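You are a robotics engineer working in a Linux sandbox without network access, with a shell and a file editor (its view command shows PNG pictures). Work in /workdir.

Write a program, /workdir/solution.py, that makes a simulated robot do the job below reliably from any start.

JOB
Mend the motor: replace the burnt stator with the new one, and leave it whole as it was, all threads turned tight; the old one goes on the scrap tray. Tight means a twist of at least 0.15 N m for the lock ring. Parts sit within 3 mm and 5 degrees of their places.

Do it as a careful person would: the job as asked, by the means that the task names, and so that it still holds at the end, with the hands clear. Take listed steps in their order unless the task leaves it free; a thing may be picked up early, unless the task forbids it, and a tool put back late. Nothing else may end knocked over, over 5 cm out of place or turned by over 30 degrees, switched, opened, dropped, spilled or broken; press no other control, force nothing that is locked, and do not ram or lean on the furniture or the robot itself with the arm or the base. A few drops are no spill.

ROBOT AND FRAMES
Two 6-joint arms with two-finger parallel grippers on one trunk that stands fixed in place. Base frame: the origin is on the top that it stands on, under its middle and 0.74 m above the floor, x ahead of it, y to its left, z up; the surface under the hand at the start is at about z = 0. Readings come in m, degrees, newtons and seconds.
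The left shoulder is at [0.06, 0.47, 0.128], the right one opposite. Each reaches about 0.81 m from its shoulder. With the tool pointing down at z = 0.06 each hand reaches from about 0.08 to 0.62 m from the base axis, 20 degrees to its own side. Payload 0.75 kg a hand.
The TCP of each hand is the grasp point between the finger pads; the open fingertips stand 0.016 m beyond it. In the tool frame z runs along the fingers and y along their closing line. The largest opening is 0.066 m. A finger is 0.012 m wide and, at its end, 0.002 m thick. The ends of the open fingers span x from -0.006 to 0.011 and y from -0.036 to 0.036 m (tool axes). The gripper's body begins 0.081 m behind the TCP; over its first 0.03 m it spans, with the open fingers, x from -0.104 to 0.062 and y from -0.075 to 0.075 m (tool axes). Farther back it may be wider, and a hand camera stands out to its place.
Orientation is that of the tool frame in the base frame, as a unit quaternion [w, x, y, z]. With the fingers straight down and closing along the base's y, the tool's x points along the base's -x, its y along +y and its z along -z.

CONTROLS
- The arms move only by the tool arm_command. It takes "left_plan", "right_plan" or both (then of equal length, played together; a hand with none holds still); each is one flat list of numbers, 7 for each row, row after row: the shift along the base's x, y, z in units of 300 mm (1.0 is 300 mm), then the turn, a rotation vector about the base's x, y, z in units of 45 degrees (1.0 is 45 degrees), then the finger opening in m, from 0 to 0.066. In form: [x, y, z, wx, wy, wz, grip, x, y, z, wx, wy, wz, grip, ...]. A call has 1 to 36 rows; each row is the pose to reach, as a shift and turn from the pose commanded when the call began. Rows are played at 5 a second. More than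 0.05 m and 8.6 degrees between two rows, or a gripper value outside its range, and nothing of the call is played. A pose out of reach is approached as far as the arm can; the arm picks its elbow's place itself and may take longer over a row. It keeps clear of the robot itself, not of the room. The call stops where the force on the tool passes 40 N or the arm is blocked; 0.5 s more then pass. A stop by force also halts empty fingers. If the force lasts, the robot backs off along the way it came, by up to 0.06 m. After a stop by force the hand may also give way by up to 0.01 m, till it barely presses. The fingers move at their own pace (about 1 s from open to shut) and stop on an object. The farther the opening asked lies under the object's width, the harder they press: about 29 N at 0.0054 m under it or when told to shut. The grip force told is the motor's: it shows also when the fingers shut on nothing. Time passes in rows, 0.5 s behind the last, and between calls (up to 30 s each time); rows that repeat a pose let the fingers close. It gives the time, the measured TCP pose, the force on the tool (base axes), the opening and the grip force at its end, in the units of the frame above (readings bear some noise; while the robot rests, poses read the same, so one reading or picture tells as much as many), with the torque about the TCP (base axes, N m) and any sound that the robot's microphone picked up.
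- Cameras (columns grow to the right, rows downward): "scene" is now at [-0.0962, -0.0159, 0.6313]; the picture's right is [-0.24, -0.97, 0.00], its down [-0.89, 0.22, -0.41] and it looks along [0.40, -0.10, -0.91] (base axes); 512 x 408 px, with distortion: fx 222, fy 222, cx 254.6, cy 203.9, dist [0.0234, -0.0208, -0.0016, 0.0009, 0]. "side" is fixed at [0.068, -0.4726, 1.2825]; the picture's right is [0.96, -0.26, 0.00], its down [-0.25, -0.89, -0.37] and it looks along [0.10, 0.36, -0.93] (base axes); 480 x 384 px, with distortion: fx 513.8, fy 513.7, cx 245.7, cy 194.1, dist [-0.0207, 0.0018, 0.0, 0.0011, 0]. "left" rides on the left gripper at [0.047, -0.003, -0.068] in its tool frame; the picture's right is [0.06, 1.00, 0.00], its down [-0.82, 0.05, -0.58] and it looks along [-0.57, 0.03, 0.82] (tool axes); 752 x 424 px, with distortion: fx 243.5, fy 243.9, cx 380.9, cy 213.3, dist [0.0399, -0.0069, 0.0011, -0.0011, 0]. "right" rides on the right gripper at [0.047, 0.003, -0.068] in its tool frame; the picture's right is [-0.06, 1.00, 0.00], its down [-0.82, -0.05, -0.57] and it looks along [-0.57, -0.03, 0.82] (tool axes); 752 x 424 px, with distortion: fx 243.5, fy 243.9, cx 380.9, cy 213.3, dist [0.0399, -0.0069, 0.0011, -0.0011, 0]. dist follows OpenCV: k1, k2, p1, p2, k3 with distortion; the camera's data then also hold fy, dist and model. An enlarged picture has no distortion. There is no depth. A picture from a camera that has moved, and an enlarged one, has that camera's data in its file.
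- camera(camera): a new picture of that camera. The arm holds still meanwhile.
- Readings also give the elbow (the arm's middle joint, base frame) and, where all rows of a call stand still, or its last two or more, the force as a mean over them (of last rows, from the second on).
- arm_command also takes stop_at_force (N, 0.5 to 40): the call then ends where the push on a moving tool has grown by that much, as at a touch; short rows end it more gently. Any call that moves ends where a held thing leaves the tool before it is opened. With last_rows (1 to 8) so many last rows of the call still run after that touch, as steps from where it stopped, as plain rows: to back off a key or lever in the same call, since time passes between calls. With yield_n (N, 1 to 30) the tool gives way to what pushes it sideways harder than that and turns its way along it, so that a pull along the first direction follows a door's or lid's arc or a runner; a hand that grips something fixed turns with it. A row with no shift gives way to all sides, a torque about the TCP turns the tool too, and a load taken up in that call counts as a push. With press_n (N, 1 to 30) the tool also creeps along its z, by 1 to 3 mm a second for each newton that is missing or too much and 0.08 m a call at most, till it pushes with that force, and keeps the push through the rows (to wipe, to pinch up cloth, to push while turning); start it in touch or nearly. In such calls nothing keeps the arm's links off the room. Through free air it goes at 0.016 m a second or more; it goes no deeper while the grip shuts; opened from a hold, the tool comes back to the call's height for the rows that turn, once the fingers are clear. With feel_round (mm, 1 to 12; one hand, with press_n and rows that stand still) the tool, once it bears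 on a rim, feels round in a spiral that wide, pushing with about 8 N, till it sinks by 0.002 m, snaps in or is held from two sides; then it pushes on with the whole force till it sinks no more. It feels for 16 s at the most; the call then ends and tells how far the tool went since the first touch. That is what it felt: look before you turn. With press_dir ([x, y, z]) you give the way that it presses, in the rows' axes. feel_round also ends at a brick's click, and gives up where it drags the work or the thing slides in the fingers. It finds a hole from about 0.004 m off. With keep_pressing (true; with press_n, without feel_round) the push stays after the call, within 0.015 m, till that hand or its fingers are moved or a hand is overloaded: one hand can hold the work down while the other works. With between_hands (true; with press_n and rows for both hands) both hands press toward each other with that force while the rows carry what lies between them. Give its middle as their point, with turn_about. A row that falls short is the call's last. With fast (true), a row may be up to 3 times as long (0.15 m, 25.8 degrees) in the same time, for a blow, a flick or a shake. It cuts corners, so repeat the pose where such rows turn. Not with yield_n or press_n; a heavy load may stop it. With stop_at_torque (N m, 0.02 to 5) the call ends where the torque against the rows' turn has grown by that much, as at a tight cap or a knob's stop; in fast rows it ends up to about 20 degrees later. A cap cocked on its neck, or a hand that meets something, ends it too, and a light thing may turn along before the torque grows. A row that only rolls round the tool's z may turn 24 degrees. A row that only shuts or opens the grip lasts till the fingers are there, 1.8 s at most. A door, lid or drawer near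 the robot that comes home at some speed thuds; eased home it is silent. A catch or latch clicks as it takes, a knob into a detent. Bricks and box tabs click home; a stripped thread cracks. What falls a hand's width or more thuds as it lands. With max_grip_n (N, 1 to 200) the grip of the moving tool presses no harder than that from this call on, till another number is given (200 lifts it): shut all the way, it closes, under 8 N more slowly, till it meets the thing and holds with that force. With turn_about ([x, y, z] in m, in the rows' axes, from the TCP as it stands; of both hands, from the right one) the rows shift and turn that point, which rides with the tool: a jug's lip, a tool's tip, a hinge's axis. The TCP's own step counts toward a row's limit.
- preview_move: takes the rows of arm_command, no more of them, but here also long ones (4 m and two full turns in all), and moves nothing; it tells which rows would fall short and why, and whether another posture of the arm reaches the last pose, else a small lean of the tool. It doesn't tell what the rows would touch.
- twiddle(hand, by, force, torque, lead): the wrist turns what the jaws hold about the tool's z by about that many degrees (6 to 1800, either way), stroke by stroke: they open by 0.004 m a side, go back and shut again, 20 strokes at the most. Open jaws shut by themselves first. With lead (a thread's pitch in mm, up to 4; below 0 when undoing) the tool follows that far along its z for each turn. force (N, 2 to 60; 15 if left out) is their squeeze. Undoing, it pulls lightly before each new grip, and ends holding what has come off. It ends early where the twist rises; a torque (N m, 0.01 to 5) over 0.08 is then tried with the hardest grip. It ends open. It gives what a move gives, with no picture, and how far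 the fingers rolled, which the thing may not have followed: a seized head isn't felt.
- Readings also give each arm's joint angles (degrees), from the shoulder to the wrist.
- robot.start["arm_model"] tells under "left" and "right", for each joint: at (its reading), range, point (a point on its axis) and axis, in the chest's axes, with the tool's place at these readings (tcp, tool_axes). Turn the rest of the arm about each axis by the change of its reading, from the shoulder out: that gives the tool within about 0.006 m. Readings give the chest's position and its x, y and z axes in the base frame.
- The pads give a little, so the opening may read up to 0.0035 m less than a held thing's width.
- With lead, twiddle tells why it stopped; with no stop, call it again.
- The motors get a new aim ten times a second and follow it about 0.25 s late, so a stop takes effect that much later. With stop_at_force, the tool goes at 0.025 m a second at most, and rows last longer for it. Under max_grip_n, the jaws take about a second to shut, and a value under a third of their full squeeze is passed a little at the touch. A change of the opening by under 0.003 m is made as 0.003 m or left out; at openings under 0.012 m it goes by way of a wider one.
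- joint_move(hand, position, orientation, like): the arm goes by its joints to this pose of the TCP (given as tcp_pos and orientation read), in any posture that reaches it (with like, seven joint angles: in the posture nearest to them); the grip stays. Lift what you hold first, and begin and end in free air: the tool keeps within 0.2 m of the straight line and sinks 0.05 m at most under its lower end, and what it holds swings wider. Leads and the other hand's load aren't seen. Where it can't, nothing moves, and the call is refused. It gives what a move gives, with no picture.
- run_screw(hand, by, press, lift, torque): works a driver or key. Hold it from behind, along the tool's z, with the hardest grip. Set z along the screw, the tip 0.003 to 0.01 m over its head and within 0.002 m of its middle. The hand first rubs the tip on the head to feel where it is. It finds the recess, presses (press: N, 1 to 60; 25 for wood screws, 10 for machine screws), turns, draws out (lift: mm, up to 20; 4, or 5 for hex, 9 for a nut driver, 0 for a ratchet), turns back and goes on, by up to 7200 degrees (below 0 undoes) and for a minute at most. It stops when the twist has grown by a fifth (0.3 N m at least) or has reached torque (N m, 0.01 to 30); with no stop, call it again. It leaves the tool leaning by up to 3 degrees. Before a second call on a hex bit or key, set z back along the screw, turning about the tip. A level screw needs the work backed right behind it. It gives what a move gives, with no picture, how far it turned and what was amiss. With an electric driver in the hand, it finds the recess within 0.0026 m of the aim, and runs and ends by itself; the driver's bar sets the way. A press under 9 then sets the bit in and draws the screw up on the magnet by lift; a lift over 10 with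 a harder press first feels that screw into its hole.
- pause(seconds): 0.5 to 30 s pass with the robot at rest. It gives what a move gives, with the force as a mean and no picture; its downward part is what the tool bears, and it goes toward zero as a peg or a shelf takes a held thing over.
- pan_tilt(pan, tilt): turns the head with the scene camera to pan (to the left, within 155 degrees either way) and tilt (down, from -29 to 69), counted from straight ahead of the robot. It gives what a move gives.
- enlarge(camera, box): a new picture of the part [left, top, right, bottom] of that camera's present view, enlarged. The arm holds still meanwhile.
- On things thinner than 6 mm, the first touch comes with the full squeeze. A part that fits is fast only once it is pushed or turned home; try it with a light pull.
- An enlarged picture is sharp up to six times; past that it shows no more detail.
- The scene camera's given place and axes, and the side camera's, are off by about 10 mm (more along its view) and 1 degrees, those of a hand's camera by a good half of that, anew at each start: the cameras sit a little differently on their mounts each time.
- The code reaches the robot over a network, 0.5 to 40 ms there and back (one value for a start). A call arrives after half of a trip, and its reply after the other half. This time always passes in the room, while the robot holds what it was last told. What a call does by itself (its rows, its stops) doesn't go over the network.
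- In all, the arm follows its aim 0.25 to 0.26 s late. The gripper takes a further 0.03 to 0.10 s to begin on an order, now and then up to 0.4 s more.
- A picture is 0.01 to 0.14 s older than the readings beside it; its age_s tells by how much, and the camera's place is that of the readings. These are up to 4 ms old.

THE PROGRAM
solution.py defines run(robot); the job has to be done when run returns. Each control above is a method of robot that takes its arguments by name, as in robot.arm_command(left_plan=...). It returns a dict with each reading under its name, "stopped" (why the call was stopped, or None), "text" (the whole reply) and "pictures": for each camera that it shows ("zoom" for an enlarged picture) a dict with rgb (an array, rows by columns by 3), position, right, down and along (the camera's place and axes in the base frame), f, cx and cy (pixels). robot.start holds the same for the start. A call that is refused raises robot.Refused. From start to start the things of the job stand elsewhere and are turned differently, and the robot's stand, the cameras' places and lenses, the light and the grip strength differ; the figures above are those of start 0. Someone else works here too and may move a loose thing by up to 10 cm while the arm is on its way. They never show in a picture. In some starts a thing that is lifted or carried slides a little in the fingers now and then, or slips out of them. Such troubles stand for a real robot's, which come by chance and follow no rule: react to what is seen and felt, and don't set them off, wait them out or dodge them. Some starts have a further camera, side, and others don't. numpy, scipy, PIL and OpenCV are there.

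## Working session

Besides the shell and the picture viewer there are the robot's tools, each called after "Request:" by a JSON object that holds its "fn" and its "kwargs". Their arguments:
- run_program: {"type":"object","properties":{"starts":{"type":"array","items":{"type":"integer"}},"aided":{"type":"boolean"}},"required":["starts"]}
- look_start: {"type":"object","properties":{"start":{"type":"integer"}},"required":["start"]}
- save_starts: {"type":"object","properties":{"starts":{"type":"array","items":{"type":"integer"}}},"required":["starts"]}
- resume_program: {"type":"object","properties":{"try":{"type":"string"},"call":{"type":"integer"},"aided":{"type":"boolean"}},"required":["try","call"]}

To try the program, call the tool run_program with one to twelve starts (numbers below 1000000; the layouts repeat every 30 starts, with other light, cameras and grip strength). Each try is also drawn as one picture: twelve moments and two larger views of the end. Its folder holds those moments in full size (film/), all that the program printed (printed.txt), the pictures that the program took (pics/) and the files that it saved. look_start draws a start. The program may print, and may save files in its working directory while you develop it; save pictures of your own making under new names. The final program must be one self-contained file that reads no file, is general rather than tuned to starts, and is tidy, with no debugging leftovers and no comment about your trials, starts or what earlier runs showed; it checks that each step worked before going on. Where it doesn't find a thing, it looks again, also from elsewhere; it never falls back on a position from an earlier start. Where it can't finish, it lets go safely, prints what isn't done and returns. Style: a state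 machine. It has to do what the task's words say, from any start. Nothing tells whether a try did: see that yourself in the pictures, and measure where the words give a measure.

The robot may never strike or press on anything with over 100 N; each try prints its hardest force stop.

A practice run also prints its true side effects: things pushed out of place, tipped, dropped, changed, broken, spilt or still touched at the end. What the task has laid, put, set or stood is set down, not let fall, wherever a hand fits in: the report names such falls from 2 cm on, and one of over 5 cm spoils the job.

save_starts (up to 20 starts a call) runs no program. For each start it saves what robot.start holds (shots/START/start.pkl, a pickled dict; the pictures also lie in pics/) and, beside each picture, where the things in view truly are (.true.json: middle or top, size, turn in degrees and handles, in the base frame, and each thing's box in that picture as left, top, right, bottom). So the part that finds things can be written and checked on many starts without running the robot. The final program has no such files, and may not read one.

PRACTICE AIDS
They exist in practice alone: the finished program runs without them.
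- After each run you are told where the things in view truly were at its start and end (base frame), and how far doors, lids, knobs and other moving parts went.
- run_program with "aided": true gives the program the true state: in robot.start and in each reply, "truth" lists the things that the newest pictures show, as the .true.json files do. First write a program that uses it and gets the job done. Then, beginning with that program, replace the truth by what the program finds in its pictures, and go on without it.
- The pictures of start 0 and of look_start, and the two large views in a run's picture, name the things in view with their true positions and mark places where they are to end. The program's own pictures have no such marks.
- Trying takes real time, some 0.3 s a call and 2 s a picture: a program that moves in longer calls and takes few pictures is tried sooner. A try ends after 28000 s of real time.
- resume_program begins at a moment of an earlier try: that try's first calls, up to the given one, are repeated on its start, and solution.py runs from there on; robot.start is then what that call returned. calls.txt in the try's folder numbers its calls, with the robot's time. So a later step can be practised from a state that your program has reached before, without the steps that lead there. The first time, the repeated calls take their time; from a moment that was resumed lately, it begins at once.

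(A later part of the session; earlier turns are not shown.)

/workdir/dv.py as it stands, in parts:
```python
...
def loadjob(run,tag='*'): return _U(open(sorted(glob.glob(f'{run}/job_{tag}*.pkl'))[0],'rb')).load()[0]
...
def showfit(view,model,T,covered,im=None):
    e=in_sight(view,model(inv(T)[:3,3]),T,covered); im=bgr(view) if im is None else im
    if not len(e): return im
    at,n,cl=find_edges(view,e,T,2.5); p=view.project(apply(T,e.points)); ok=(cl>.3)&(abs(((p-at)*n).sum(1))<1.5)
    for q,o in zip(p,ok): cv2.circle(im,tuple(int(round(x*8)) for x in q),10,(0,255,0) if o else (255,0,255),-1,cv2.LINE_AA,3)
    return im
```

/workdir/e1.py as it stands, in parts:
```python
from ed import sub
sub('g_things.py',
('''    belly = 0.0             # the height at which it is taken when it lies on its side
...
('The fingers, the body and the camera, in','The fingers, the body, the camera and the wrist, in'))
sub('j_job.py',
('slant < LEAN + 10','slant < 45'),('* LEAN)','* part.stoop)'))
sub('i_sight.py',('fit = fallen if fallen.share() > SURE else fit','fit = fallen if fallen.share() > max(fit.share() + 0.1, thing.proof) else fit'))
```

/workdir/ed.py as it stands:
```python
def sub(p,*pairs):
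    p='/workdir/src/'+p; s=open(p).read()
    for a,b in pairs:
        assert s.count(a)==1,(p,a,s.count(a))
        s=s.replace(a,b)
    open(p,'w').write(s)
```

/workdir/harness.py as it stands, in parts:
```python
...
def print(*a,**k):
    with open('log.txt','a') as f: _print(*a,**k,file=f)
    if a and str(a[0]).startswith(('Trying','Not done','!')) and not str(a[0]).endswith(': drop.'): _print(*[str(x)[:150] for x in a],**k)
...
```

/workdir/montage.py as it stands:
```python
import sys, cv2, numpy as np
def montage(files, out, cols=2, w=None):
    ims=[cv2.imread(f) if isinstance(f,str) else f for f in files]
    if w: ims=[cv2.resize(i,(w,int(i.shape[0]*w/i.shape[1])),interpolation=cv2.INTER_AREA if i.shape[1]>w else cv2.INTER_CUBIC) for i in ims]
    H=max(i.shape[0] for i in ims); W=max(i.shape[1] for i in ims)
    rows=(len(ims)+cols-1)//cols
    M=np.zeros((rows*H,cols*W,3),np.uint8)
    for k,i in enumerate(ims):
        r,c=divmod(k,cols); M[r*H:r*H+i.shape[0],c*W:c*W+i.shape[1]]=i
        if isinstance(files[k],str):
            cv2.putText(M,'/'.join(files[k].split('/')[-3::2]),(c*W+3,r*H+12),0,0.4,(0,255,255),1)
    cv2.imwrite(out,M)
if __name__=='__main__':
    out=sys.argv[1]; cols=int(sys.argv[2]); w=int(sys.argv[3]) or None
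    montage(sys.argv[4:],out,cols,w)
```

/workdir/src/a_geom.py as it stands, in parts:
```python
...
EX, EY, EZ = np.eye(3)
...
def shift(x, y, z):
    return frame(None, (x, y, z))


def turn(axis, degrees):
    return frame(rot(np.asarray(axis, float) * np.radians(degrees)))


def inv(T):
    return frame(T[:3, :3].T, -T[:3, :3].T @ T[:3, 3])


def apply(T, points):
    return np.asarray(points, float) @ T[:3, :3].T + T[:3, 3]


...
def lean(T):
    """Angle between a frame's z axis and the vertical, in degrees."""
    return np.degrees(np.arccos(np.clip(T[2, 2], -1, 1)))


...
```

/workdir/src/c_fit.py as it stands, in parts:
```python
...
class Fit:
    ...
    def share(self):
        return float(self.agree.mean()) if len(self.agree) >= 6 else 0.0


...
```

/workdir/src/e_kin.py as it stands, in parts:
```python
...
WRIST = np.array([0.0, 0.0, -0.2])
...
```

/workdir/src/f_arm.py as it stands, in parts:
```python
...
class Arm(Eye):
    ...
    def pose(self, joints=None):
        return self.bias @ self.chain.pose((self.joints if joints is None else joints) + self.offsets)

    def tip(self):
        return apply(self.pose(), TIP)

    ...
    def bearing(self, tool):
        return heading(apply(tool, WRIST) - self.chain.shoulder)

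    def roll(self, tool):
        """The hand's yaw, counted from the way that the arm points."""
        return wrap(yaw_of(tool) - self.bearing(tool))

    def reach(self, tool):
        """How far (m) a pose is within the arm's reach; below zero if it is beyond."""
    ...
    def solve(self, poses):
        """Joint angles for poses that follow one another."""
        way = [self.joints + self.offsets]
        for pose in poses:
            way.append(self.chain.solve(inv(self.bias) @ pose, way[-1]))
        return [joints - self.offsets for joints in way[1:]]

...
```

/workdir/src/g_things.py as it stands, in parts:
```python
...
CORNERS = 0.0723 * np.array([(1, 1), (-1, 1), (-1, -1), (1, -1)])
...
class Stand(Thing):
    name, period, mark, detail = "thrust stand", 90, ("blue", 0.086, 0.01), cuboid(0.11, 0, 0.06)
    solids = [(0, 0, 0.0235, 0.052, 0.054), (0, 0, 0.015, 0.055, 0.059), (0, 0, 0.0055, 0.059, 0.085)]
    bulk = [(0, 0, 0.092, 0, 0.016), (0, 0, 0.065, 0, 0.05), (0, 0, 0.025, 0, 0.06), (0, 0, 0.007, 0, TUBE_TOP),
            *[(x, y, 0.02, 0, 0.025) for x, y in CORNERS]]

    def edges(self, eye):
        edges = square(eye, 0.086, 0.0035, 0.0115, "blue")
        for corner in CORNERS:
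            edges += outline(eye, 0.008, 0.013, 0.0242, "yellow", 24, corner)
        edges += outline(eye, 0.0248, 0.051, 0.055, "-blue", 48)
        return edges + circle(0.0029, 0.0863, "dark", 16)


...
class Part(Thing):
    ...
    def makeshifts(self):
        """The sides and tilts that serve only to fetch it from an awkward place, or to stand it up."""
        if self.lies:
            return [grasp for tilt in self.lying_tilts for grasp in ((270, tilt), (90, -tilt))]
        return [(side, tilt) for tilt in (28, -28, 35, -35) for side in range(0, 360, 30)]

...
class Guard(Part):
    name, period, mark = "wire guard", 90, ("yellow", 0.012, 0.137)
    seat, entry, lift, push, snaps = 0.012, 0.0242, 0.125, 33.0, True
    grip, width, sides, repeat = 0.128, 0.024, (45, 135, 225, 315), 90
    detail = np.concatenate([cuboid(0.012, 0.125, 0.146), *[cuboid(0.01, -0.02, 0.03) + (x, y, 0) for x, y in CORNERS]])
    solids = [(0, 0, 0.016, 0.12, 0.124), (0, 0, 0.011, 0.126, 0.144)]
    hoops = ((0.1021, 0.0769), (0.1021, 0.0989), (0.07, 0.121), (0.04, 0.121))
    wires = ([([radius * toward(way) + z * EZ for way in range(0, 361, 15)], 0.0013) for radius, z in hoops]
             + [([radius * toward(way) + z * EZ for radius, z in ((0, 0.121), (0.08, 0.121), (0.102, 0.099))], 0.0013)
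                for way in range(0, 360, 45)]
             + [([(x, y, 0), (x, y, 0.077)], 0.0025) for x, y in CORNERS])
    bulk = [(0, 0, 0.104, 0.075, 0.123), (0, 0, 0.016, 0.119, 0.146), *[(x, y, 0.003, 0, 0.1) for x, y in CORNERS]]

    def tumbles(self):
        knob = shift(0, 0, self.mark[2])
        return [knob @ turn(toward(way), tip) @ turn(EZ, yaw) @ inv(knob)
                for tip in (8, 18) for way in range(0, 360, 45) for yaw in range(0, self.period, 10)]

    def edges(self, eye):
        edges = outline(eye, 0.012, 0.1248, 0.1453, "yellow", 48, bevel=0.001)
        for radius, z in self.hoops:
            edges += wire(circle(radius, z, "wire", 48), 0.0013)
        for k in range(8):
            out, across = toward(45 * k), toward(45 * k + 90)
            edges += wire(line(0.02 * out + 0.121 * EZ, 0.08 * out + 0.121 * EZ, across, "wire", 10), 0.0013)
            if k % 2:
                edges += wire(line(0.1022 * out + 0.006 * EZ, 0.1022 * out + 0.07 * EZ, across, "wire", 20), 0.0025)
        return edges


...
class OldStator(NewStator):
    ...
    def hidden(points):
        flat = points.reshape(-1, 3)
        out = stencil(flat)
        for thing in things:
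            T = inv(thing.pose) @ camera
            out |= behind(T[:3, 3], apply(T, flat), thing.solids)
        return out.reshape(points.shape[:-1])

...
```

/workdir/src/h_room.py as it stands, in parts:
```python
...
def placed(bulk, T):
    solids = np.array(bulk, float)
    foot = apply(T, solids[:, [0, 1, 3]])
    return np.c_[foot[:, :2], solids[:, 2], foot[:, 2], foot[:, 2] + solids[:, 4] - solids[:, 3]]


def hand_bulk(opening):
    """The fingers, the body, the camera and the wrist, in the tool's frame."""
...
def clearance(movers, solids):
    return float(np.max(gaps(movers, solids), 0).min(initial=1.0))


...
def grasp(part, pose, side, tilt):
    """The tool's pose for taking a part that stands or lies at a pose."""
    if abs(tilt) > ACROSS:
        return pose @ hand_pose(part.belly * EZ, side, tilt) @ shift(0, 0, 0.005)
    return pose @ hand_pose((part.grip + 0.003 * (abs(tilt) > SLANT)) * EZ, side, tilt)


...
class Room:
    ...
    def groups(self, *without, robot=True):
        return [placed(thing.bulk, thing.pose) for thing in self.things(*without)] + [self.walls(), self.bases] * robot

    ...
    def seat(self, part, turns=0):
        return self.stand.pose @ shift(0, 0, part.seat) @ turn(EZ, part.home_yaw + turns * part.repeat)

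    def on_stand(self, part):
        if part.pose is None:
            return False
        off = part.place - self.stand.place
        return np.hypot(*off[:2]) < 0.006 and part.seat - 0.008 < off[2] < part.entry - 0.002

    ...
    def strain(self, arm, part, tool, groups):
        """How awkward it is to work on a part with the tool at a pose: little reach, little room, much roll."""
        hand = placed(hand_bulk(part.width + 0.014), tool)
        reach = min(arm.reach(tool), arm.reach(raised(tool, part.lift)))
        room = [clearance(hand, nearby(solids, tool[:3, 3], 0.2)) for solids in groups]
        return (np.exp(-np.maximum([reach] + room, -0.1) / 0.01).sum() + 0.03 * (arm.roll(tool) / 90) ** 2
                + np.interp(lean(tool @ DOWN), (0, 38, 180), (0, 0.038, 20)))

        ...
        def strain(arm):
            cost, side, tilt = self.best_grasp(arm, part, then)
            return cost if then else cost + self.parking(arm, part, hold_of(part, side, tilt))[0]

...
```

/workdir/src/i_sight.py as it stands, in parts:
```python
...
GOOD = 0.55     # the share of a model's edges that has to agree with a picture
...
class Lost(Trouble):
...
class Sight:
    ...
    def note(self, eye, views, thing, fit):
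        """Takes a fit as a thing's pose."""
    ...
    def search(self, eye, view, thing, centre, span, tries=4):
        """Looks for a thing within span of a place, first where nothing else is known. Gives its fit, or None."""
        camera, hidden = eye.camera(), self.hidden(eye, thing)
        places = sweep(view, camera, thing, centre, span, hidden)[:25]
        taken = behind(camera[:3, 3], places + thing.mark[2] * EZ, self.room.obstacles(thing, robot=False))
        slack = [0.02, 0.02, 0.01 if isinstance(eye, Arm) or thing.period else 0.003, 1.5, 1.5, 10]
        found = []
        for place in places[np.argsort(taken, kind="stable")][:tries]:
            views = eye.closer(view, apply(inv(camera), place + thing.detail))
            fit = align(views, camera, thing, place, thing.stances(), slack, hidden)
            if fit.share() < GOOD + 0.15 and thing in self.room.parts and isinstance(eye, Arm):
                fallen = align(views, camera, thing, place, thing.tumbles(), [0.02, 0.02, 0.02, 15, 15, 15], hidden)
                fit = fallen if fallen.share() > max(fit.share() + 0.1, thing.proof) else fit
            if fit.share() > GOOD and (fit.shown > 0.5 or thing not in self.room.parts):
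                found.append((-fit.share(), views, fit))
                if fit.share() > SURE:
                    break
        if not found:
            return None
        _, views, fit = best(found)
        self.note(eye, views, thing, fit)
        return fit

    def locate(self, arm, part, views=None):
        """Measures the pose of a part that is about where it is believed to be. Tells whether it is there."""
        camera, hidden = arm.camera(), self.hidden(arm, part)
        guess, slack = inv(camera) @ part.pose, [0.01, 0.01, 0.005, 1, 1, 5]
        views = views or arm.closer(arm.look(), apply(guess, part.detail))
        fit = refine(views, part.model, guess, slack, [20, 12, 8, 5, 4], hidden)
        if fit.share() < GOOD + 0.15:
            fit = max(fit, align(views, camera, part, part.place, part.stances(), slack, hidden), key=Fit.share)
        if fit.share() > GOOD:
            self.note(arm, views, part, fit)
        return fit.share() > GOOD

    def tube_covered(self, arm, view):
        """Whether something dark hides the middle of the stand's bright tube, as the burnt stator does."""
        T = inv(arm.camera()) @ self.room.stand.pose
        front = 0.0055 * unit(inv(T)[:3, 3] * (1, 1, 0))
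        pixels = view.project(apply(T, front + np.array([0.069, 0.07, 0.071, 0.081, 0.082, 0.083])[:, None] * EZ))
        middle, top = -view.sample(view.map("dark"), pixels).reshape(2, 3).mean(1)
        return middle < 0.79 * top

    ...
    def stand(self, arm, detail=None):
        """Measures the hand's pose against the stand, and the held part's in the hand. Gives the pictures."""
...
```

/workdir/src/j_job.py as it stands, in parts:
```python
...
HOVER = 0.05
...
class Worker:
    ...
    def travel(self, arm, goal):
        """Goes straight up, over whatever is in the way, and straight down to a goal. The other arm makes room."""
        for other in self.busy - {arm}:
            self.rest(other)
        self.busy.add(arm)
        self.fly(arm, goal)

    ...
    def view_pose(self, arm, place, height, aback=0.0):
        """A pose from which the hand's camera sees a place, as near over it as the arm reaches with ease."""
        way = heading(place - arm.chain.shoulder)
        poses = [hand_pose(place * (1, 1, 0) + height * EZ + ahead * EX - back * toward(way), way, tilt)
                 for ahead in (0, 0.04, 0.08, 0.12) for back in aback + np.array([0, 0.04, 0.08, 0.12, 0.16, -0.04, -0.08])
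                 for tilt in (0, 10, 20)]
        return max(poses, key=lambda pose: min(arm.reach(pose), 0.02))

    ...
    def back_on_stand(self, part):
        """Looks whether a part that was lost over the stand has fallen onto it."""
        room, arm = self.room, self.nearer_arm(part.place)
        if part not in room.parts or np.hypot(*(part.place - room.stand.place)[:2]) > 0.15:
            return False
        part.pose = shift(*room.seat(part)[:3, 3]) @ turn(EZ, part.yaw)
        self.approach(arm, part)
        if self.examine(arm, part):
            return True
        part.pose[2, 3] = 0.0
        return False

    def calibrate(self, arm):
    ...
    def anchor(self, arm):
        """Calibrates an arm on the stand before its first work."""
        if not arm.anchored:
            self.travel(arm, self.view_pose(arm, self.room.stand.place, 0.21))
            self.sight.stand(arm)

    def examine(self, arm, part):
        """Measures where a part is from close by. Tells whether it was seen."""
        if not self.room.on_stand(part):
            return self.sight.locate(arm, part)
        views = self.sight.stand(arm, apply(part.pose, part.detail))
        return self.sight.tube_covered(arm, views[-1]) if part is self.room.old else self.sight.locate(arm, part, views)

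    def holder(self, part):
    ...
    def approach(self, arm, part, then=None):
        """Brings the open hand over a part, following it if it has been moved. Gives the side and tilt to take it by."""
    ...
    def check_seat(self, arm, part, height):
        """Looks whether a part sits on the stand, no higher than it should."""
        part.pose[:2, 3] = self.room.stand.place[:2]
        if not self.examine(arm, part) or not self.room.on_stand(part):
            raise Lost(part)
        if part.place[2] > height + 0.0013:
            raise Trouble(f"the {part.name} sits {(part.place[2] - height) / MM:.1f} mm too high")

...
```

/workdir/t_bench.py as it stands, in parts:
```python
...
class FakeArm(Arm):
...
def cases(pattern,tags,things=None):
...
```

```bash
cd /workdir; grep -h "locate: True" runs/045_*/log.txt | sed -E 's/.*shown ([0-9.]+) ([a-z ]+) \[.*/\2 \1/' | sort | uniq -c | awk '{k=$2; v[k]=v[k]" "$NF"x"$1} END{for(k in v) print k, substr(v[k],1,150)}'; cat > t_x.py <<'EOF'
from dv import *
job=loadjob('runs/045_start16','94'); room=job.room; r=room.rotor
print(r.place,r.pose[:3,2],room.stand.place)
for a in job.arms:
    for way in r.makeshifts():
        T=grasp(r,r.pose,*way); j=a.chain.solve(inv(a.bias)@T,a.joints)
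        print(a.name,way,room.strain(a,r,T,room.groups(r)),'reach',round(a.reach(T),3),'roll',round(a.roll(T)),'bearing',round(a.bearing(T)),'wrist',apply(T,WRIST),np.degrees(j).round())
job=loadjob('runs/045_start16','96'); a=job.right; print(np.degrees(a.joints).round(),a.tip(),a.roll(a.pose()),apply(a.pose(),WRIST),a.offsets)
print([clearance(placed(hand_bulk(.066),a.pose()),g) for g in room.groups(r)])
EOF
python3 t_x.py; ls runs/045_start16/film | head -20
```

```text
rotor  1.00x31
lock  1.00x70
new  0.86x1 0.87x1 0.88x3 1.00x12
wire  0.57x1 0.59x1 0.64x1 0.65x1 0.67x3 0.68x6 0.69x7 0.70x2 0.71x3 0.72x4 0.76x4 0.77x2 0.78x2
burnt  1.00x9
[ 0.1901 -0.0782  0.0226] [-0.9504  0.0575 -0.3057] [ 0.2161  0.0239 -0.    ]
left (270, 73) 22050.846605071696 reach -0.176 roll -89 bearing -94 wrist [ 0.0193 -0.0679  0.1788] [ 95.  47.  65. 143. -73. 104.]
left (90, -73) 22031.474975938345 reach -0.172 roll 90 bearing -94 wrist [ 0.0234 -0.0681  0.1817] [ 95.  47.  64. -37.  73. 103.]
right (270, 73) 22050.84133409049 reach -0.151 roll 81 bearing 96 wrist [ 0.0193 -0.0679  0.1788] [ 97.  24. 107. -39.  62. -56.]
right (90, -73) 22031.480742991505 reach -0.147 roll -99 bearing 95 wrist [ 0.0234 -0.0681  0.1817] [ 97.  24. 107. -39.  62. 123.]
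[ 76.  -5. 109. -11.  65.  41.] [ 0.1974 -0.1271  0.1519] -36.14455654250983 [ 0.1543 -0.1517  0.3621] [-0.0203 -0.0006 -0.0013  0.003   0.029  -0.0003]
[0.09998139383697109, 0.1219813938369711, 0.24345583496531664, 0.1286235757156416, 0.41366646134931573, 0.1042298057250053, 0.10051019542771372, 0.2614528313475214, 0.10133712160171857, 0.16162000516162003]
00_0s.png
01_19s.png
02_27s.png
03_47s.png
04_61s.png
05_78s.png
06_92s.png
07_104s.png
08_116s.png
09_140s.png
10_157s.png
11_176s.png
```

View /workdir/runs/045_start16/film.png

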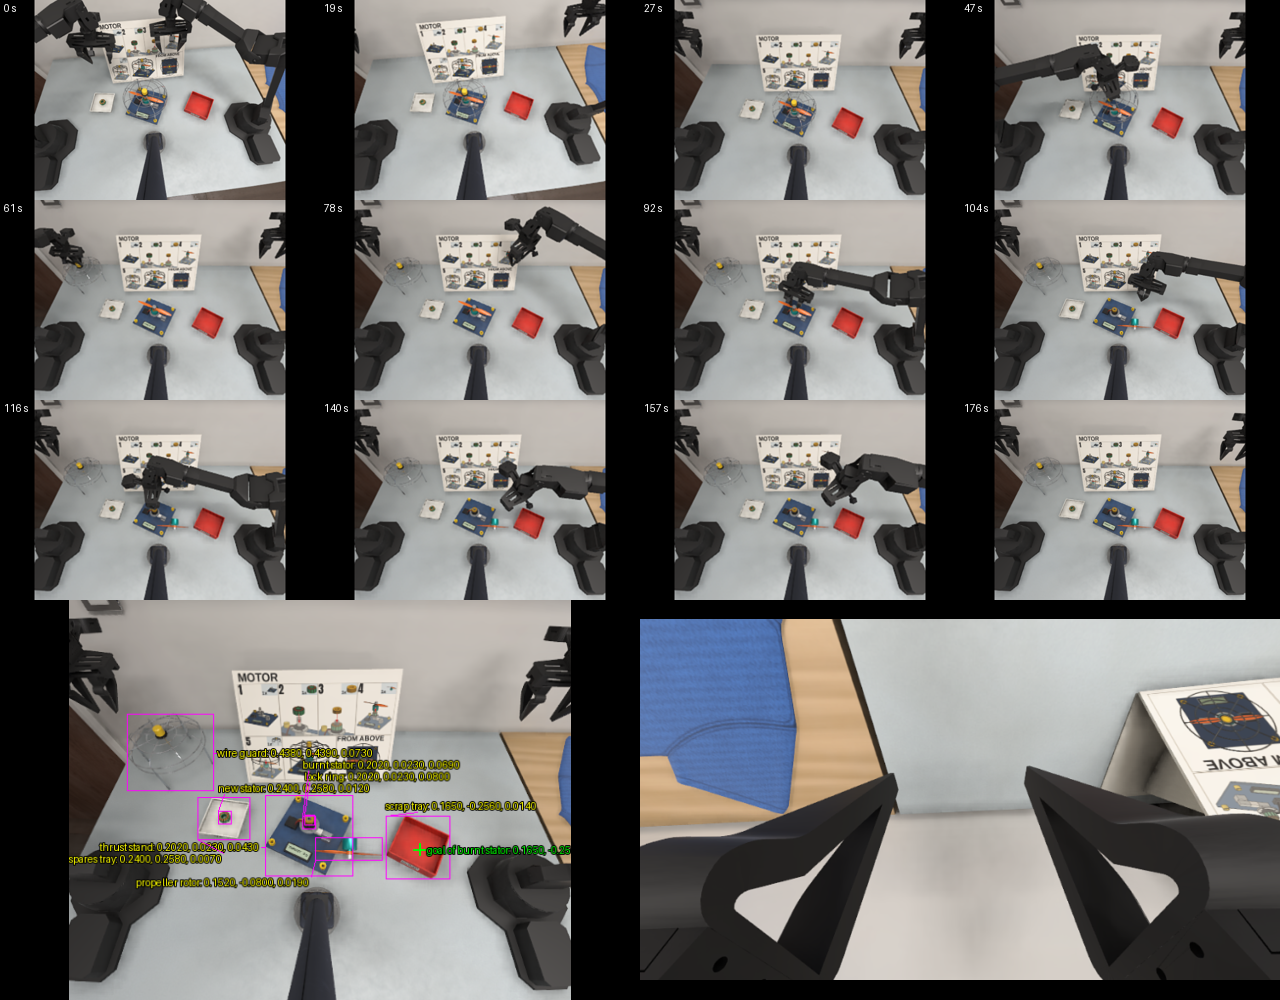

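```bash
cd /workdir; grep -B9 -A8 "heard to snap" runs/045_start10/log.txt | cut -c1-330; echo; grep -B7 -A12 "Trying to push the guard on" runs/045_start33/log.txt | cut -c1-230; echo; grep -B7 -A6 "Trying to fit the new stator: the left" runs/045_start9/log.txt | cut -c1-230; echo;  grep -B4 -A6 "Trying to pull the rotor off: the left" runs/045_start10/log.txt | cut -c1-230
```

```text
  [636] hold: 0.82 [-0.3  0.1 -0. ] [-0.  -0.1 -0.1] l tip=[243.3  27.3 266.3] roll=24 lean=[  0.7 -20.3] F=[-3.8  7.1 -6.5] w=0.0231 part=[244.6  27.9 134.7] lean 0.6 yaw -3.3
  [636] stand: 0.77/11 corr [-1.3  2.7  2.8] [ 0.  -0.4  0. ] thrust stand [237.1  29.   -0. ] yaw -2.3
  [640] hold: 0.82 [-0.3  0.1 -0.1] [-0.  -0.1 -0.2] l tip=[237.3  33.8 165.9] roll=25 lean=[  0.2 -20.5] F=[ 1.3 -2.2  0. ] w=0.0231 part=[238.3  33.2  34.3] lean 0.2 yaw -2.6
  [640] stand: 0.90/4 corr [ 0.3 -0.7 -2.7] [-0.2 -0.2  0.1] thrust stand [237.1  29.   -0. ] yaw -2.3
  [645] hold: 0.82 [-0.2  0.1  0. ] [-0.  -0.1 -0.1] l tip=[235.7  29.4 163.4] roll=25 lean=[  0.1 -20.7] F=[-0.3  1.9 -1.6] w=0.0231 part=[236.8  28.   31.8] lean 0.5 yaw -2.6
  [645] stand: 0.81/4 corr [ 0.2 -0.   0.2] [ 0.2  0.  -0. ] thrust stand [237.1  29.   -0. ] yaw -2.3
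  [655] enter: True (-0.1,1.2,4.3)0 (0.0,1.8,2.4)1 (-0.4,0.7,1.0)0 (0.2,-1.2,0.2)2 (-0.8,0.1,-1.7)0 (1.9,0.7,-1.9)2 (-0.2,-1.0,-2.7)1 (-1.1,1.6,-3.7)-2 (0.5,-0.0,-3.4)-0 (0.9,-0.2,-5.5)1
  [680] feel: True 17.4:1 16.3:0 14.3:1 13.3:4 13.2:7 13.0:8 12.9:11 12.8:13 12.9:13 12.8:15 12.8:15 12.8:18 12.7:19 12.4:20 12.3:20 11.2:21 10.9:22 9.7:22 9.0:23 7.5:22 7.1:26 7.1:30 7.0:32 6.9:35 7.0:37
  [683] release: l tip=[239.2  26.3 140.1] roll=26 lean=[ -0.5 -24.3] F=[-0.2  1.7 -3.8] w=0.0231 part=[245.   18.    8.9] lean 4.1 yaw -2.2
Trying to push the guard on: the wire guard wasn't heard to snap home.
== RECOVER call 683 t=810.1 real 1340s cpu 41s
== GUARD_ON call 687 t=815.2 real 1344s cpu 41s
  [690] fly: miss [-1.9  0.4 -0.5] l tip=[246.9  17.6 187.4] roll=24 lean=[  0.1 -20.4] F=[0.4 0.5 1.9] w=0.066
  [692] search: left True 0.89/33 shown 0.75 wire guard [237.1  29.   12.8] yaw -2.4 moved [-7.9 11.   3.9]
  [696] stand: 0.90/2 corr [-0.1  0.2  0.3] [-0.1 -0.  -0. ] thrust stand [237.1  29.   -0. ] yaw -2.3
  [696] locate: True 0.86/1 shown 0.76 wire guard [237.1  29.   13. ] yaw -2.5 moved [0.  0.  0.2]
  [700] grip: tilt 20 hold [ 0.4  1.  -0.1] l tip=[236.7  28.  141.1] roll=24 lean=[ -0.2 -20.4] F=[-0.5  3.7  0.3] w=0.0231 part=[237.1  29.   13. ] lean 0.0 yaw -2.5
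  [703] fly: miss [-1.2  0.5 -2.4] l tip=[237.8  27.6 267.5] roll=25 lean=[ -0.1 -20.6] F=[-0.7  3.5 -6.6] w=0.0231 part=[238.9  28.4 139.4] lean 0.3 yaw -2.3

== GUARD_ON call 684 t=840.2 real 1386s cpu 49s
  [688] fly: miss [  0.9   1.  -10.8] l tip=[369.  469.1 260.8] roll=-1 lean=[-1.8  0.4] F=[4.1 0.4 2.8] w=0.0317
  [690] fly: miss [ 0.4 -1.4 -0.6] r tip=[ 409.6 -371.4  177.5] roll=-0 lean=[  0.1 -19.8] F=[6.3 2.4 2. ] w=0.066
  [692] search: right True 0.85/33 shown 0.70 wire guard [ 408.3 -372.    -2.1] yaw -119.9 moved [-1.7  0.8 -0.9]
  [696] locate: True 0.86/1 shown 0.68 wire guard [ 408.9 -371.9   -2. ] yaw -119.8 moved [0.6 0.1 0. ]
  [700] grip: tilt 20 hold [-0.2 -0.2 -0.6] r tip=[ 408.8 -371.6  125.4] roll=-1 lean=[  0.1 -19.9] F=[6.2 2.3 0.5] w=0.023 part=[ 408.9 -371.9   -2. ] lean 0.0 yaw -119.8
      [701] stopped in row 3 (right hand): the held thing left the tool; the commanded pose is now the measured one None
Trying to push the guard on: the right arm was stopped: stopped in row 3 (right hand): the held thing left the tool; the commanded pose is now the measured one.
== RECOVER call 701 t=866.0 real 1413s cpu 51s
  [707] fly: miss [-1.5  0.3 -2. ] r tip=[ 370.1 -381.2  202. ] roll=-0 lean=[-0.4 -0.2] F=[-5.9 -2.2 -3.7] w=0.066
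  [709] search: right True 0.91/33 shown 0.89 wire guard [ 406.8 -376.1   -2.1] yaw -120.1 moved [-0.2 -6.3 -2.1]
== GUARD_ON call 709 t=873.9 real 1421s cpu 51s
  [712] fly: miss [-0.4  1.3 -0.3] r tip=[ 407.2 -377.3  176.1] roll=-0 lean=[ -0.2 -20.1] F=[0.8 0.8 3.7] w=0.066
  [714] search: right True 0.83/33 shown 0.71 wire guard [ 405.9 -375.2   -1.8] yaw -120.1 moved [-0.9  0.9  0.3]
  [718] locate: True 0.84/1 shown 0.69 wire guard [ 405.4 -375.5   -1.9] yaw -120.1 moved [-0.5 -0.3 -0.1]
  [721] grip: tilt 20 hold [-0.6 -0.6 -0. ] r tip=[ 404.7 -375.1  125.8] roll=-0 lean=[ -0.2 -20.2] F=[7.  0.3 2.2] w=0.023 part=[ 405.4 -375.5   -1.9] lean 0.0 yaw -120.1
  [724] fly: miss [-8.3 -2.1  5. ] r tip=[199.5   3.2 259.8] roll=66 lean=[  2.2 -21.3] F=[ -4.2 -10.9  -7.6] w=0.023 part=[193.9   2.5 132.1] lean 2.6 yaw -4.6
  [726] hold: 0.80 [-0.6 -0.1  0.2] [ 0.1 -0.2  0.1] r tip=[199.5   3.2 259.8] roll=66 lean=[  2.2 -21.3] F=[ -4.2 -10.9  -7.6] w=0.023 part=[193.1   3.8 132.3] lean 2.3 yaw -4.5
  [726] stand: 0.93/4 corr [-0.6 -1.4  1. ] [ 0.2 -0.   0.1] thrust stand [191.2   1.8  -0. ] yaw -4.2
  [730] hold: 0.86 [-0.1  0.1 -0.2] [-0. -0.  0.] r tip=[189.3  -4.  161.3] roll=64 lean=[  0.7 -20. ] F=[ 0.7  1.  -2.2] w=0.023 part=[186.8  -2.2  33.5] lean 0.5 yaw -4.1

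  [314] feel: True 35.2:2 32.9:2 31.1:2 29.1:2 26.9:2 24.8:2 23.2:2 20.9:2 19.3:2 17.4:3 15.3:2 13.7:2 11.2:3 9.9:3 8.1:5 7.9:7
  [317] release: l tip=[417.1 346.6   9. ] roll=-41 lean=[ -0.4 -35.8] F=[ 5.7 -1.6 -3. ] w=0.0289 part=[411.3 353.8   8.7] lean 48.8 yaw 42.6
  [320] fly: miss [-0.8 -3.3 -0.1] l tip=[422.3 355.8  55.1] roll=17 lean=[  1.7 -14.5] F=[-3.6  2.8  0. ] w=0.0659
  [322] search: left True 0.89/6 shown 1.00 new stator [408.2 359.5  -0. ] yaw -152.6 moved [-13.3   6.9  -0. ]
  [326] locate: True 0.90/1 shown 1.00 new stator [407.7 359.3  -0.5] yaw -153.1 moved [-0.5 -0.2 -0.5]
  [329] grip: tilt 15 hold [-1.6 -0.8 -0.8] l tip=[406.7 360.4   3.3] roll=0 lean=[  0.2 -14.9] F=[-2.9  1.8  2.2] w=0.0289 part=[407.7 359.3  -0.5] lean 0.0 yaw -153.1
      [330] stopped in row 3 (left hand): the held thing left the tool; the commanded pose is now the measured one None
Trying to fit the new stator: the left arm was stopped: stopped in row 3 (left hand): the held thing left the tool; the commanded pose is now the measured one.
== RECOVER call 330 t=458.0 real 809s cpu 57s
  [336] fly: miss [-5.9  1.  -1.2] l tip=[377.2 368.2 201.2] roll=0 lean=[0.  0.2] F=[-3.8  2.  -1.5] w=0.0659
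  [338] search: left True 0.85/90 shown 1.00 new stator [409.2 351.1  19.4] yaw 163.6 moved [-0.2 -5.7 19.4]
== FIT_STATOR call 338 t=467.1 real 824s cpu 60s
  [341] fly: miss [-0.1 -0.2  1.2] l tip=[411.3 358.2  63.3] roll=89 lean=[0.2 4. ] F=[ 5.9 -2.4 -0.3] w=0.0659
  [343] locate: True 0.68/7 shown 1.00 new stator [409.2 350.4  12.1] yaw 163.8 moved [-0.  -0.7 -7.3]

  [66] locate: True 0.98/1 shown 1.00 rotor [237.1  29.   60.1] yaw 88.7 moved [0.  0.  0.1]
  [69] grip: tilt 0 hold [ 0.3 -0.   0.1] l tip=[237.4  29.  104.7] roll=66 lean=[-0.4 -0.2] F=[-1.4  2.7  3.3] w=0.0166 part=[237.1  29.   60.1] lean 0.0 yaw 88.7
      [70] heard: pop 'pop'
      [70] stopped in row 10 (left hand): the held thing left the tool; the commanded pose is now the measured one 'pop'
Trying to pull the rotor off: the left arm was stopped: stopped in row 10 (left hand): the held thing left the tool; the commanded pose is now the measured one.
== RECOVER call 70 t=92.0 real 161s cpu 13s
  [77] fly: miss [0.7 0.3 1.6] l tip=[236.4  28.7 152.9] roll=67 lean=[0.3 0.1] F=[ 5.4 -9.2  2.2] w=0.066
  [78] stand: 0.89/2 corr [-0.8  0.  -0. ] [ 0.1 -0.3 -0. ] thrust stand [237.1  29.   -0. ] yaw -2.3
  [80] stand: 0.89/2 corr [ 0.4 -0.2 -0. ] [-0.   0.2 -0. ] thrust stand [237.1  29.   -0. ] yaw -2.3
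  [80] locate: True 0.91/1 shown 1.00 rotor [237.1  29.   61.5] yaw 86.6 moved [0.  0.  1.5]
== ROTOR_OFF call 80 t=100.5 real 174s cpu 13s
```

```bash
cd /workdir; for f in runs/03[2-7]_*/log.txt runs/04[45]_*/log.txt; do grep -A2 "heard: .*\(snap\|click\)" $f | grep "feel:" | sed -E 's/.*feel: (True|False) //' | awk -v f=${f:5:11} '{n=NF; s=""; for(i=(n>7?n-6:1);i<=n;i++) s=s" "$i; print f, n, s}'; done | cut -c1-120 | awk '{ if ($4+0>40) r=r"\n"$0; else g=g"\n"$0 } END {print r; print g}'; grep -A16 "Trying to push the guard on" runs/045_start10/log.txt | tail -7 | cut -c1-300
```

```text
032_start0/ 22  59.9:14 59.8:14 59.8:16 59.7:19 59.8:19 59.1:20 57.5:21
032_start19 21  61.9:15 61.7:17 61.7:18 61.4:20 60.4:21 59.0:22 58.0:25
032_start2/ 21  60.8:13 60.8:16 60.7:17 60.7:18 60.6:20 60.0:20 58.9:22
034_start11 25  60.6:15 60.5:18 60.5:18 60.4:18 60.3:21 59.6:21 57.9:22
034_start12 20  60.7:14 60.6:16 60.6:17 60.5:18 60.0:21 58.9:21 57.8:24
034_start13 23  60.3:14 60.3:15 60.2:15 60.3:19 60.2:22 58.5:22 57.6:24
034_start14 20  61.2:13 61.1:14 61.0:15 61.1:17 61.1:19 60.7:20 59.6:20
034_start3/ 23  61.6:13 61.6:16 61.6:17 61.4:18 61.5:20 61.4:22 60.0:22
034_start4/ 22  60.9:13 60.9:14 60.8:16 60.8:16 60.7:19 60.7:20 59.9:20
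034_start5/ 20  60.2:13 60.2:15 60.1:16 60.1:17 60.0:19 60.0:22 58.3:23
034_start6/ 21  60.9:14 60.9:16 60.8:19 60.8:20 60.7:22 59.8:22 58.0:22
034_start7/ 23  60.9:14 61.0:16 60.8:18 60.8:20 59.8:20 59.5:21 58.3:24
034_start8/ 23  59.5:14 59.4:14 59.3:18 59.3:19 59.2:20 59.1:22 58.1:24
044_start15 22  60.6:13 60.6:16 60.6:17 60.6:19 60.5:19 59.3:20 57.8:20
044_start17 23  60.4:14 60.4:15 60.3:17 60.2:19 60.2:20 60.1:22 59.0:23
045_start10 21  60.9:13 60.9:14 61.0:16 61.1:18 61.0:19 60.3:21 59.3:22
045_start18 21  60.9:11 60.9:12 60.9:14 60.8:16 60.7:18 60.6:20 59.7:19
045_start33 24  60.0:15 59.9:16 59.7:18 59.8:18 59.7:21 59.2:21 57.0:21
045_start36 20  60.7:13 60.7:15 60.8:17 60.7:19 60.6:21 59.5:21 58.4:23
045_start9/ 20  60.8:13 60.9:14 60.8:16 60.8:17 60.7:19 60.4:23 59.5:24

032_start0/ 11  13.3:6 13.3:9 13.3:10 13.1:12 13.1:13 13.0:13 12.3:14
032_start19 11  12.7:7 12.4:10 12.0:11 12.1:14 12.0:15 12.0:15 11.4:19
032_start2/ 12  13.0:9 12.8:10 12.7:11 12.6:13 12.5:15 12.6:16 11.8:19
034_start11 14  13.0:10 13.1:11 12.9:9 12.9:11 12.9:14 12.9:16 12.7:16
034_start12 10  13.7:4 13.6:8 13.2:11 12.9:12 12.7:14 12.8:15 11.8:17
034_start13 12  13.3:10 13.1:12 13.0:12 13.0:14 13.0:15 13.0:16 12.7:18
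034_start14 10  13.4:7 13.0:9 13.0:11 13.0:13 13.0:13 12.9:14 12.8:17
034_start3/ 12  13.1:9 13.0:11 12.8:13 12.7:14 12.5:15 12.5:15 11.8:16
034_start4/ 12  13.2:10 13.2:11 13.1:12 12.9:13 12.9:13 12.7:16 11.9:16
034_start5/ 12  13.3:7 13.3:7 13.1:11 12.9:13 12.5:14 12.4:16 11.8:17
034_start6/ 10  13.6:5 13.2:7 12.9:12 12.7:13 12.6:16 12.6:15 11.9:18
034_start7/ 10  13.6:6 13.3:9 12.8:11 12.7:14 12.7:14 12.6:15 11.9:17
034_start8/ 16  12.6:15 12.5:16 12.5:17 12.3:19 12.4:20 12.2:21 11.5:23
044_start15 11  12.9:9 12.9:10 12.8:11 12.7:12 12.7:14 12.7:17 11.8:16
044_start17 13  13.2:10 12.7:11 12.7:12 12.7:13 12.7:15 12.6:15 12.5:16
045_start10 12  12.9:9 12.7:11 12.9:12 12.9:14 12.9:15 12.9:15 11.8:18
045_start18 12  13.1:9 13.2:10 13.2:11 13.1:13 12.7:14 12.8:15 12.0:16
045_start33 13  13.2:11 13.1:13 13.0:13 12.6:14 12.6:16 12.6:17 12.0:18
045_start36 9  14.4:1 13.5:3 13.3:7 13.2:10 13.3:11 12.9:14 11.7:16
045_start9/ 12  13.9:9 13.7:11 13.4:11 13.4:12 13.3:15 13.5:15 12.6:19
  [705] stand: 0.85/4 corr [-0.2 -0.2 -0.1] [ 0.   0.1 -0.1] thrust stand [237.1  29.   -0. ] yaw -2.3
  [709] hold: 0.83 [0.1 0.  0.1] [0.  0.1 0. ] l tip=[237.   30.3 161.3] roll=24 lean=[ -0.4 -19.5] F=[-0.4 -1.2  0.8] w=0.0231 part=[236.9  30.5  34.2] lean 0.4 yaw -2.6
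  [709] stand: 0.89/4 corr [0.3 0.1 0. ] [0.  0.  0.1] thrust stand [237.1  29.   -0. ] yaw -2.3
  [713] hold: 0.81 [0.1 0.  0.1] [0.  0.1 0. ] l tip=[237.6  29.1 157.9] roll=25 lean=[ -0.6 -19.3] F=[ 0.3  1.1 -0.7] w=0.0231 part=[236.8  29.4  30.7] lean 0.3 yaw -2.0
  [713] stand: 0.87/4 corr [ 0.3 -0.6 -0. ] [0.1 0.1 0. ] thrust stand [237.1  29.   -0. ] yaw -2.3
  [723] enter: True (0.2,-1.1,6.1)1 (-0.7,-0.4,4.6)-0 (1.9,0.2,3.5)0 (-0.5,0.1,2.4)-1 (0.8,-0.3,1.3)0 (-1.3,-0.8,-0.3)0 (0.3,0.6,-3.1)1 (0.8,-0.0,-3.3)1 (-0.1,-0.1,-3.6)0 (-0.2,0.3,-4.7)0
      [735] heard: snap 'snap'
```

```bash
cd /workdir; cat > t_e.py <<'EOF'
from ed import sub
sub('g_things.py',
('''    bulk = [(0, 0, 0.092, 0, 0.016)''','''    wires = [([(x, y, 0.017), (x, y, 0.021)], 0.009) for x, y in CORNERS]
    bulk = [(0, 0, 0.092, 0, 0.016)'''),
('''             + [([(x, y, 0), (x, y, 0.077)], 0.0025) for x, y in CORNERS])''','''             + [([(x, y, 0), (x, y, 0.077)], 0.0025) for x, y in CORNERS] + [([0.131 * EZ, 0.139 * EZ], 0.013)])'''))
sub('i_sight.py',
('''            if fit.share() > GOOD and (fit.shown > 0.5 or thing not in self.room.parts):''','''            if fit.share() > GOOD and fit.shown > (0.45 if thing in self.room.parts else 0.3):'''),
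('''        if fit.share() > GOOD:
            self.note(arm, views, part, fit)
        return fit.share() > GOOD

''','''        there = fit.share() > GOOD and fit.shown > 0.45 and np.linalg.norm((fit.pose - guess)[:3, 3]) < 0.03
        if there:
            self.note(arm, views, part, fit)
        return there

    def seated(self, arm, part, views):
        """Tells whether a part is on the stand, and measures its pose there."""
        there = self.tube_covered(arm, views[-1]) if part is self.room.old else self.locate(arm, part, views)
        return there and self.room.on_stand(part)

'''))
sub('j_job.py',
('''        part.pose = shift(*room.seat(part)[:3, 3]) @ turn(EZ, part.yaw)
        self.approach(arm, part)
        if self.examine(arm, part):
            return True
        part.pose[2, 3] = 0.0
        return False
''','''        seat = shift(*room.seat(part)[:3, 3]) @ turn(EZ, part.yaw)
        self.anchor(arm)
        self.travel(arm, self.view_pose(arm, room.stand.place, part.seat + part.grip + HOVER))
        views = self.sight.stand(arm, apply(seat, part.detail))
        lost, part.pose = part.pose, seat
        if not self.sight.seated(arm, part, views):
            part.pose = lost
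        return part.pose is not lost
'''),
('''        views = self.sight.stand(arm, apply(part.pose, part.detail))
        return self.sight.tube_covered(arm, views[-1]) if part is self.room.old else self.sight.locate(arm, part, views)
''','''        return self.sight.seated(arm, part, self.sight.stand(arm, apply(part.pose, part.detail)))
'''),
('''        if not self.examine(arm, part) or not self.room.on_stand(part):
            raise Lost(part)
''','''        if not (self.room.on_stand(part) and self.examine(arm, part)):
            raise Lost(part)
'''))
EOF
python3 t_e.py; grep -A14 "drop lock" runs/045_start36/log.txt | cut -c1-200; grep -A12 "drop burnt" runs/045_start36/log.txt | cut -c1-200; cat > t_x.py <<'EOF'
from t_bench import *
for run,l,vs,room,th in cases('runs/045_start44',['search','locate'],['Ring']):
    if l['call']<205 or l['call']>260: continue
    arm=FakeArm(l,vs); S=Sight(room)
    r=S.search(arm,vs[0],th,th.place*(1,1,0),(.2,.2)) if l['tag']=='search' else S.locate(arm,th,vs)
    print(l['call'],l['tag'],r and (r is True or (r.share(),r.shown)),th.place)
EOF
python3 t_x.py
```

```text
!drop lock ring from [0.0, -0.0, 120.0] -> [([0.204, -0.095, 0.085], 22)]
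Trying to unscrew the lock ring: drop.
== RECOVER call 182 t=281.1 real 507s cpu 25s
  [188] fly: miss [1.9 4.8 1.1] r tip=[202.9 -95.3 128.1] roll=-4 lean=[-1.5  4.7] F=[-2.7 -6.4 -0.9] w=0.066
  [189] stand: 0.94/2 corr [ 0.2 -1.5 -0.1] [-0.3  0.5 -0. ] thrust stand [204.8 -90.4  -0. ] yaw -9.9
  [191] stand: 0.93/2 corr [ 0.  -0.3 -0.1] [ 0.1 -0.   0.1] thrust stand [204.8 -90.4  -0. ] yaw -9.9
  [191] locate: True 0.61/7 shown 1.00 lock ring [204.8 -90.4  81. ] yaw 109.7 moved [0.  0.  3.8]
== RING_OFF call 191 t=293.1 real 525s cpu 25s
  [194] fly: miss [ 0.8 -0.7 -0.6] r tip=[203.9 -89.8 133.6] roll=-5 lean=[-0.  -0.1] F=[2.3 7.6 1.8] w=0.066
  [195] stand: 0.94/2 corr [-0.3  0.2  0. ] [-0.  -0.1  0. ] thrust stand [204.8 -90.4  -0. ] yaw -9.9
  [199] stand: 0.96/2 corr [ 0.2  1.5 -0.1] [ 0.1 -0.5  0. ] thrust stand [204.8 -90.4  -0. ] yaw -9.9
  [199] locate: False 0.33/7 shown 0.64 lock ring [204.8 -90.4  81. ] yaw 109.7 moved [0. 0. 0.]
  [206] grip: tilt 0 hold [-0.4  0.3  0.5] r tip=[204.4 -90.1  83.5] roll=-150 lean=[0.5 0.4] F=[2.9 6.1 0.3] w=0.022 part=[204.8 -90.4  81. ] lean 0.0 yaw 109.7
75:-0.05/1.7 150:-0.12/1.9 225:-0.11/2.0 300:-0.08/1.2   [214] feel: False 83.0:-3 84.4:-3 86.7:-5 88.2:-4
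  [217] fly: miss [ 1.3  0.5 -1. ] r tip=[ 300.1 -203.1   33.5] roll=59 lean=[0.2 0.5] F=[0.6 1.8 3. ] w=0.022 part=[ 299.7 -202.9   31. ] lean 0.3 yaw -61.9
!drop burnt stator from [65.0, -150.0, 127.0] -> [([0.247, -0.225, 0.008], 0)]
Trying to put the burnt stator on the scrap tray: drop.
== RECOVER call 249 t=371.1 real 658s cpu 31s
  [255] fly: miss [ 0.1 -3.  -3.7] r tip=[ 242.8 -267.5  203.7] roll=-0 lean=[ 0.1 -0.3] F=[5.  3.3 1.9] w=0.066
  [257] search: right True 0.85/6 shown 1.00 burnt stator [ 249.3 -222.1    2.5] yaw -24.3 moved [-20.7  18.8   2.5]
== SCRAP_STATOR call 257 t=379.6 real 670s cpu 32s
  [260] fly: miss [-1.1 -0.3 -0.2] r tip=[ 250.4 -221.8   57.7] roll=54 lean=[  0.4 -20. ] F=[ 1.2 -0.3  3.4] w=0.066
  [263] search: right False 0.51/180 shown 0.50 burnt stator [ 249.3 -222.1    2.5] yaw -24.3 moved [0. 0. 0.]
Trying to put the burnt stator on the scrap tray: the burnt stator isn't seen where it was expected.
== RECOVER call 263 t=388.8 real 690s cpu 38s
  [270] fly: miss [-3.5  0.6  4.5] r tip=[208.2 -91.1 112.7] roll=-3 lean=[-1.6  0.7] F=[-2.1 -6.6 -1.4] w=0.066
  [271] stand: 0.94/2 corr [-0.2  0.1  0.4] [-0.  0.  0.] thrust stand [204.8 -90.4  -0. ] yaw -9.9
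  [273] stand: 0.94/2 corr [ 0.3  0.1 -0.1] [ 0.  0. -0.] thrust stand [204.8 -90.4  -0. ] yaw -9.9
211 locate False [0.268  0.0675 0.0772]
217 search (0.6779661016949152, 0.6555555555555556) [ 0.3822  0.0886 -0.0101]
227 locate False [0.268  0.0675 0.0772]
234 search (0.647887323943662, 0.7575757575757576) [0.2834 0.0886 0.0241]
243 locate False [ 0.3832  0.0903 -0.006 ]
246 search (0.6285714285714286, 0.5303030303030303) [0.3667 0.1099 0.0057]
259 locate False [0.268  0.0675 0.0772]
```

```bash
cd /workdir; cat > t_x.py <<'EOF'
from t_bench import *
ims=[]
for pat,T,calls in (('runs/045_start44','Ring',(217,234,246)),('runs/045_start36','OldStator',(257,263))):
  for run,l,vs,room,th in cases(pat,['search'],[T]):
    if l['call'] not in calls: continue
    arm=FakeArm(l,vs); S=Sight(room); hid=S.hidden(arm,th)
    r=S.search(arm,vs[0],th,th.place*(1,1,0),(.2,.2))
    print(l['call'],r and (r.share(),r.shown),th.place,lean(th.pose))
    P=r.pose if r else inv(l['cam'])@th.pose
    im=showfit(vs[0],th.model,P,hid); ims.append(im)
    ims.append(showfit(vs[-1],th.model,P,hid))
montage(ims,'v/a.png',4,480)
EOF
python3 t_x.py
```

```text
217 (0.6779661016949152, 0.6555555555555556) [ 0.3822  0.0886 -0.0101] 8.537736462515939e-07
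234 (0.647887323943662, 0.7575757575757576) [0.2834 0.0886 0.0241] 94.59838243140923
246 (0.6285714285714286, 0.5303030303030303) [0.3667 0.1099 0.0057] 104.00919264898089
257 (0.8511904761904762, 1.0) [ 0.2493 -0.2221  0.0025] 8.537736462515939e-07
263 (0.625, 1.0) [ 0.2483 -0.2215  0.0021] 0.0
```

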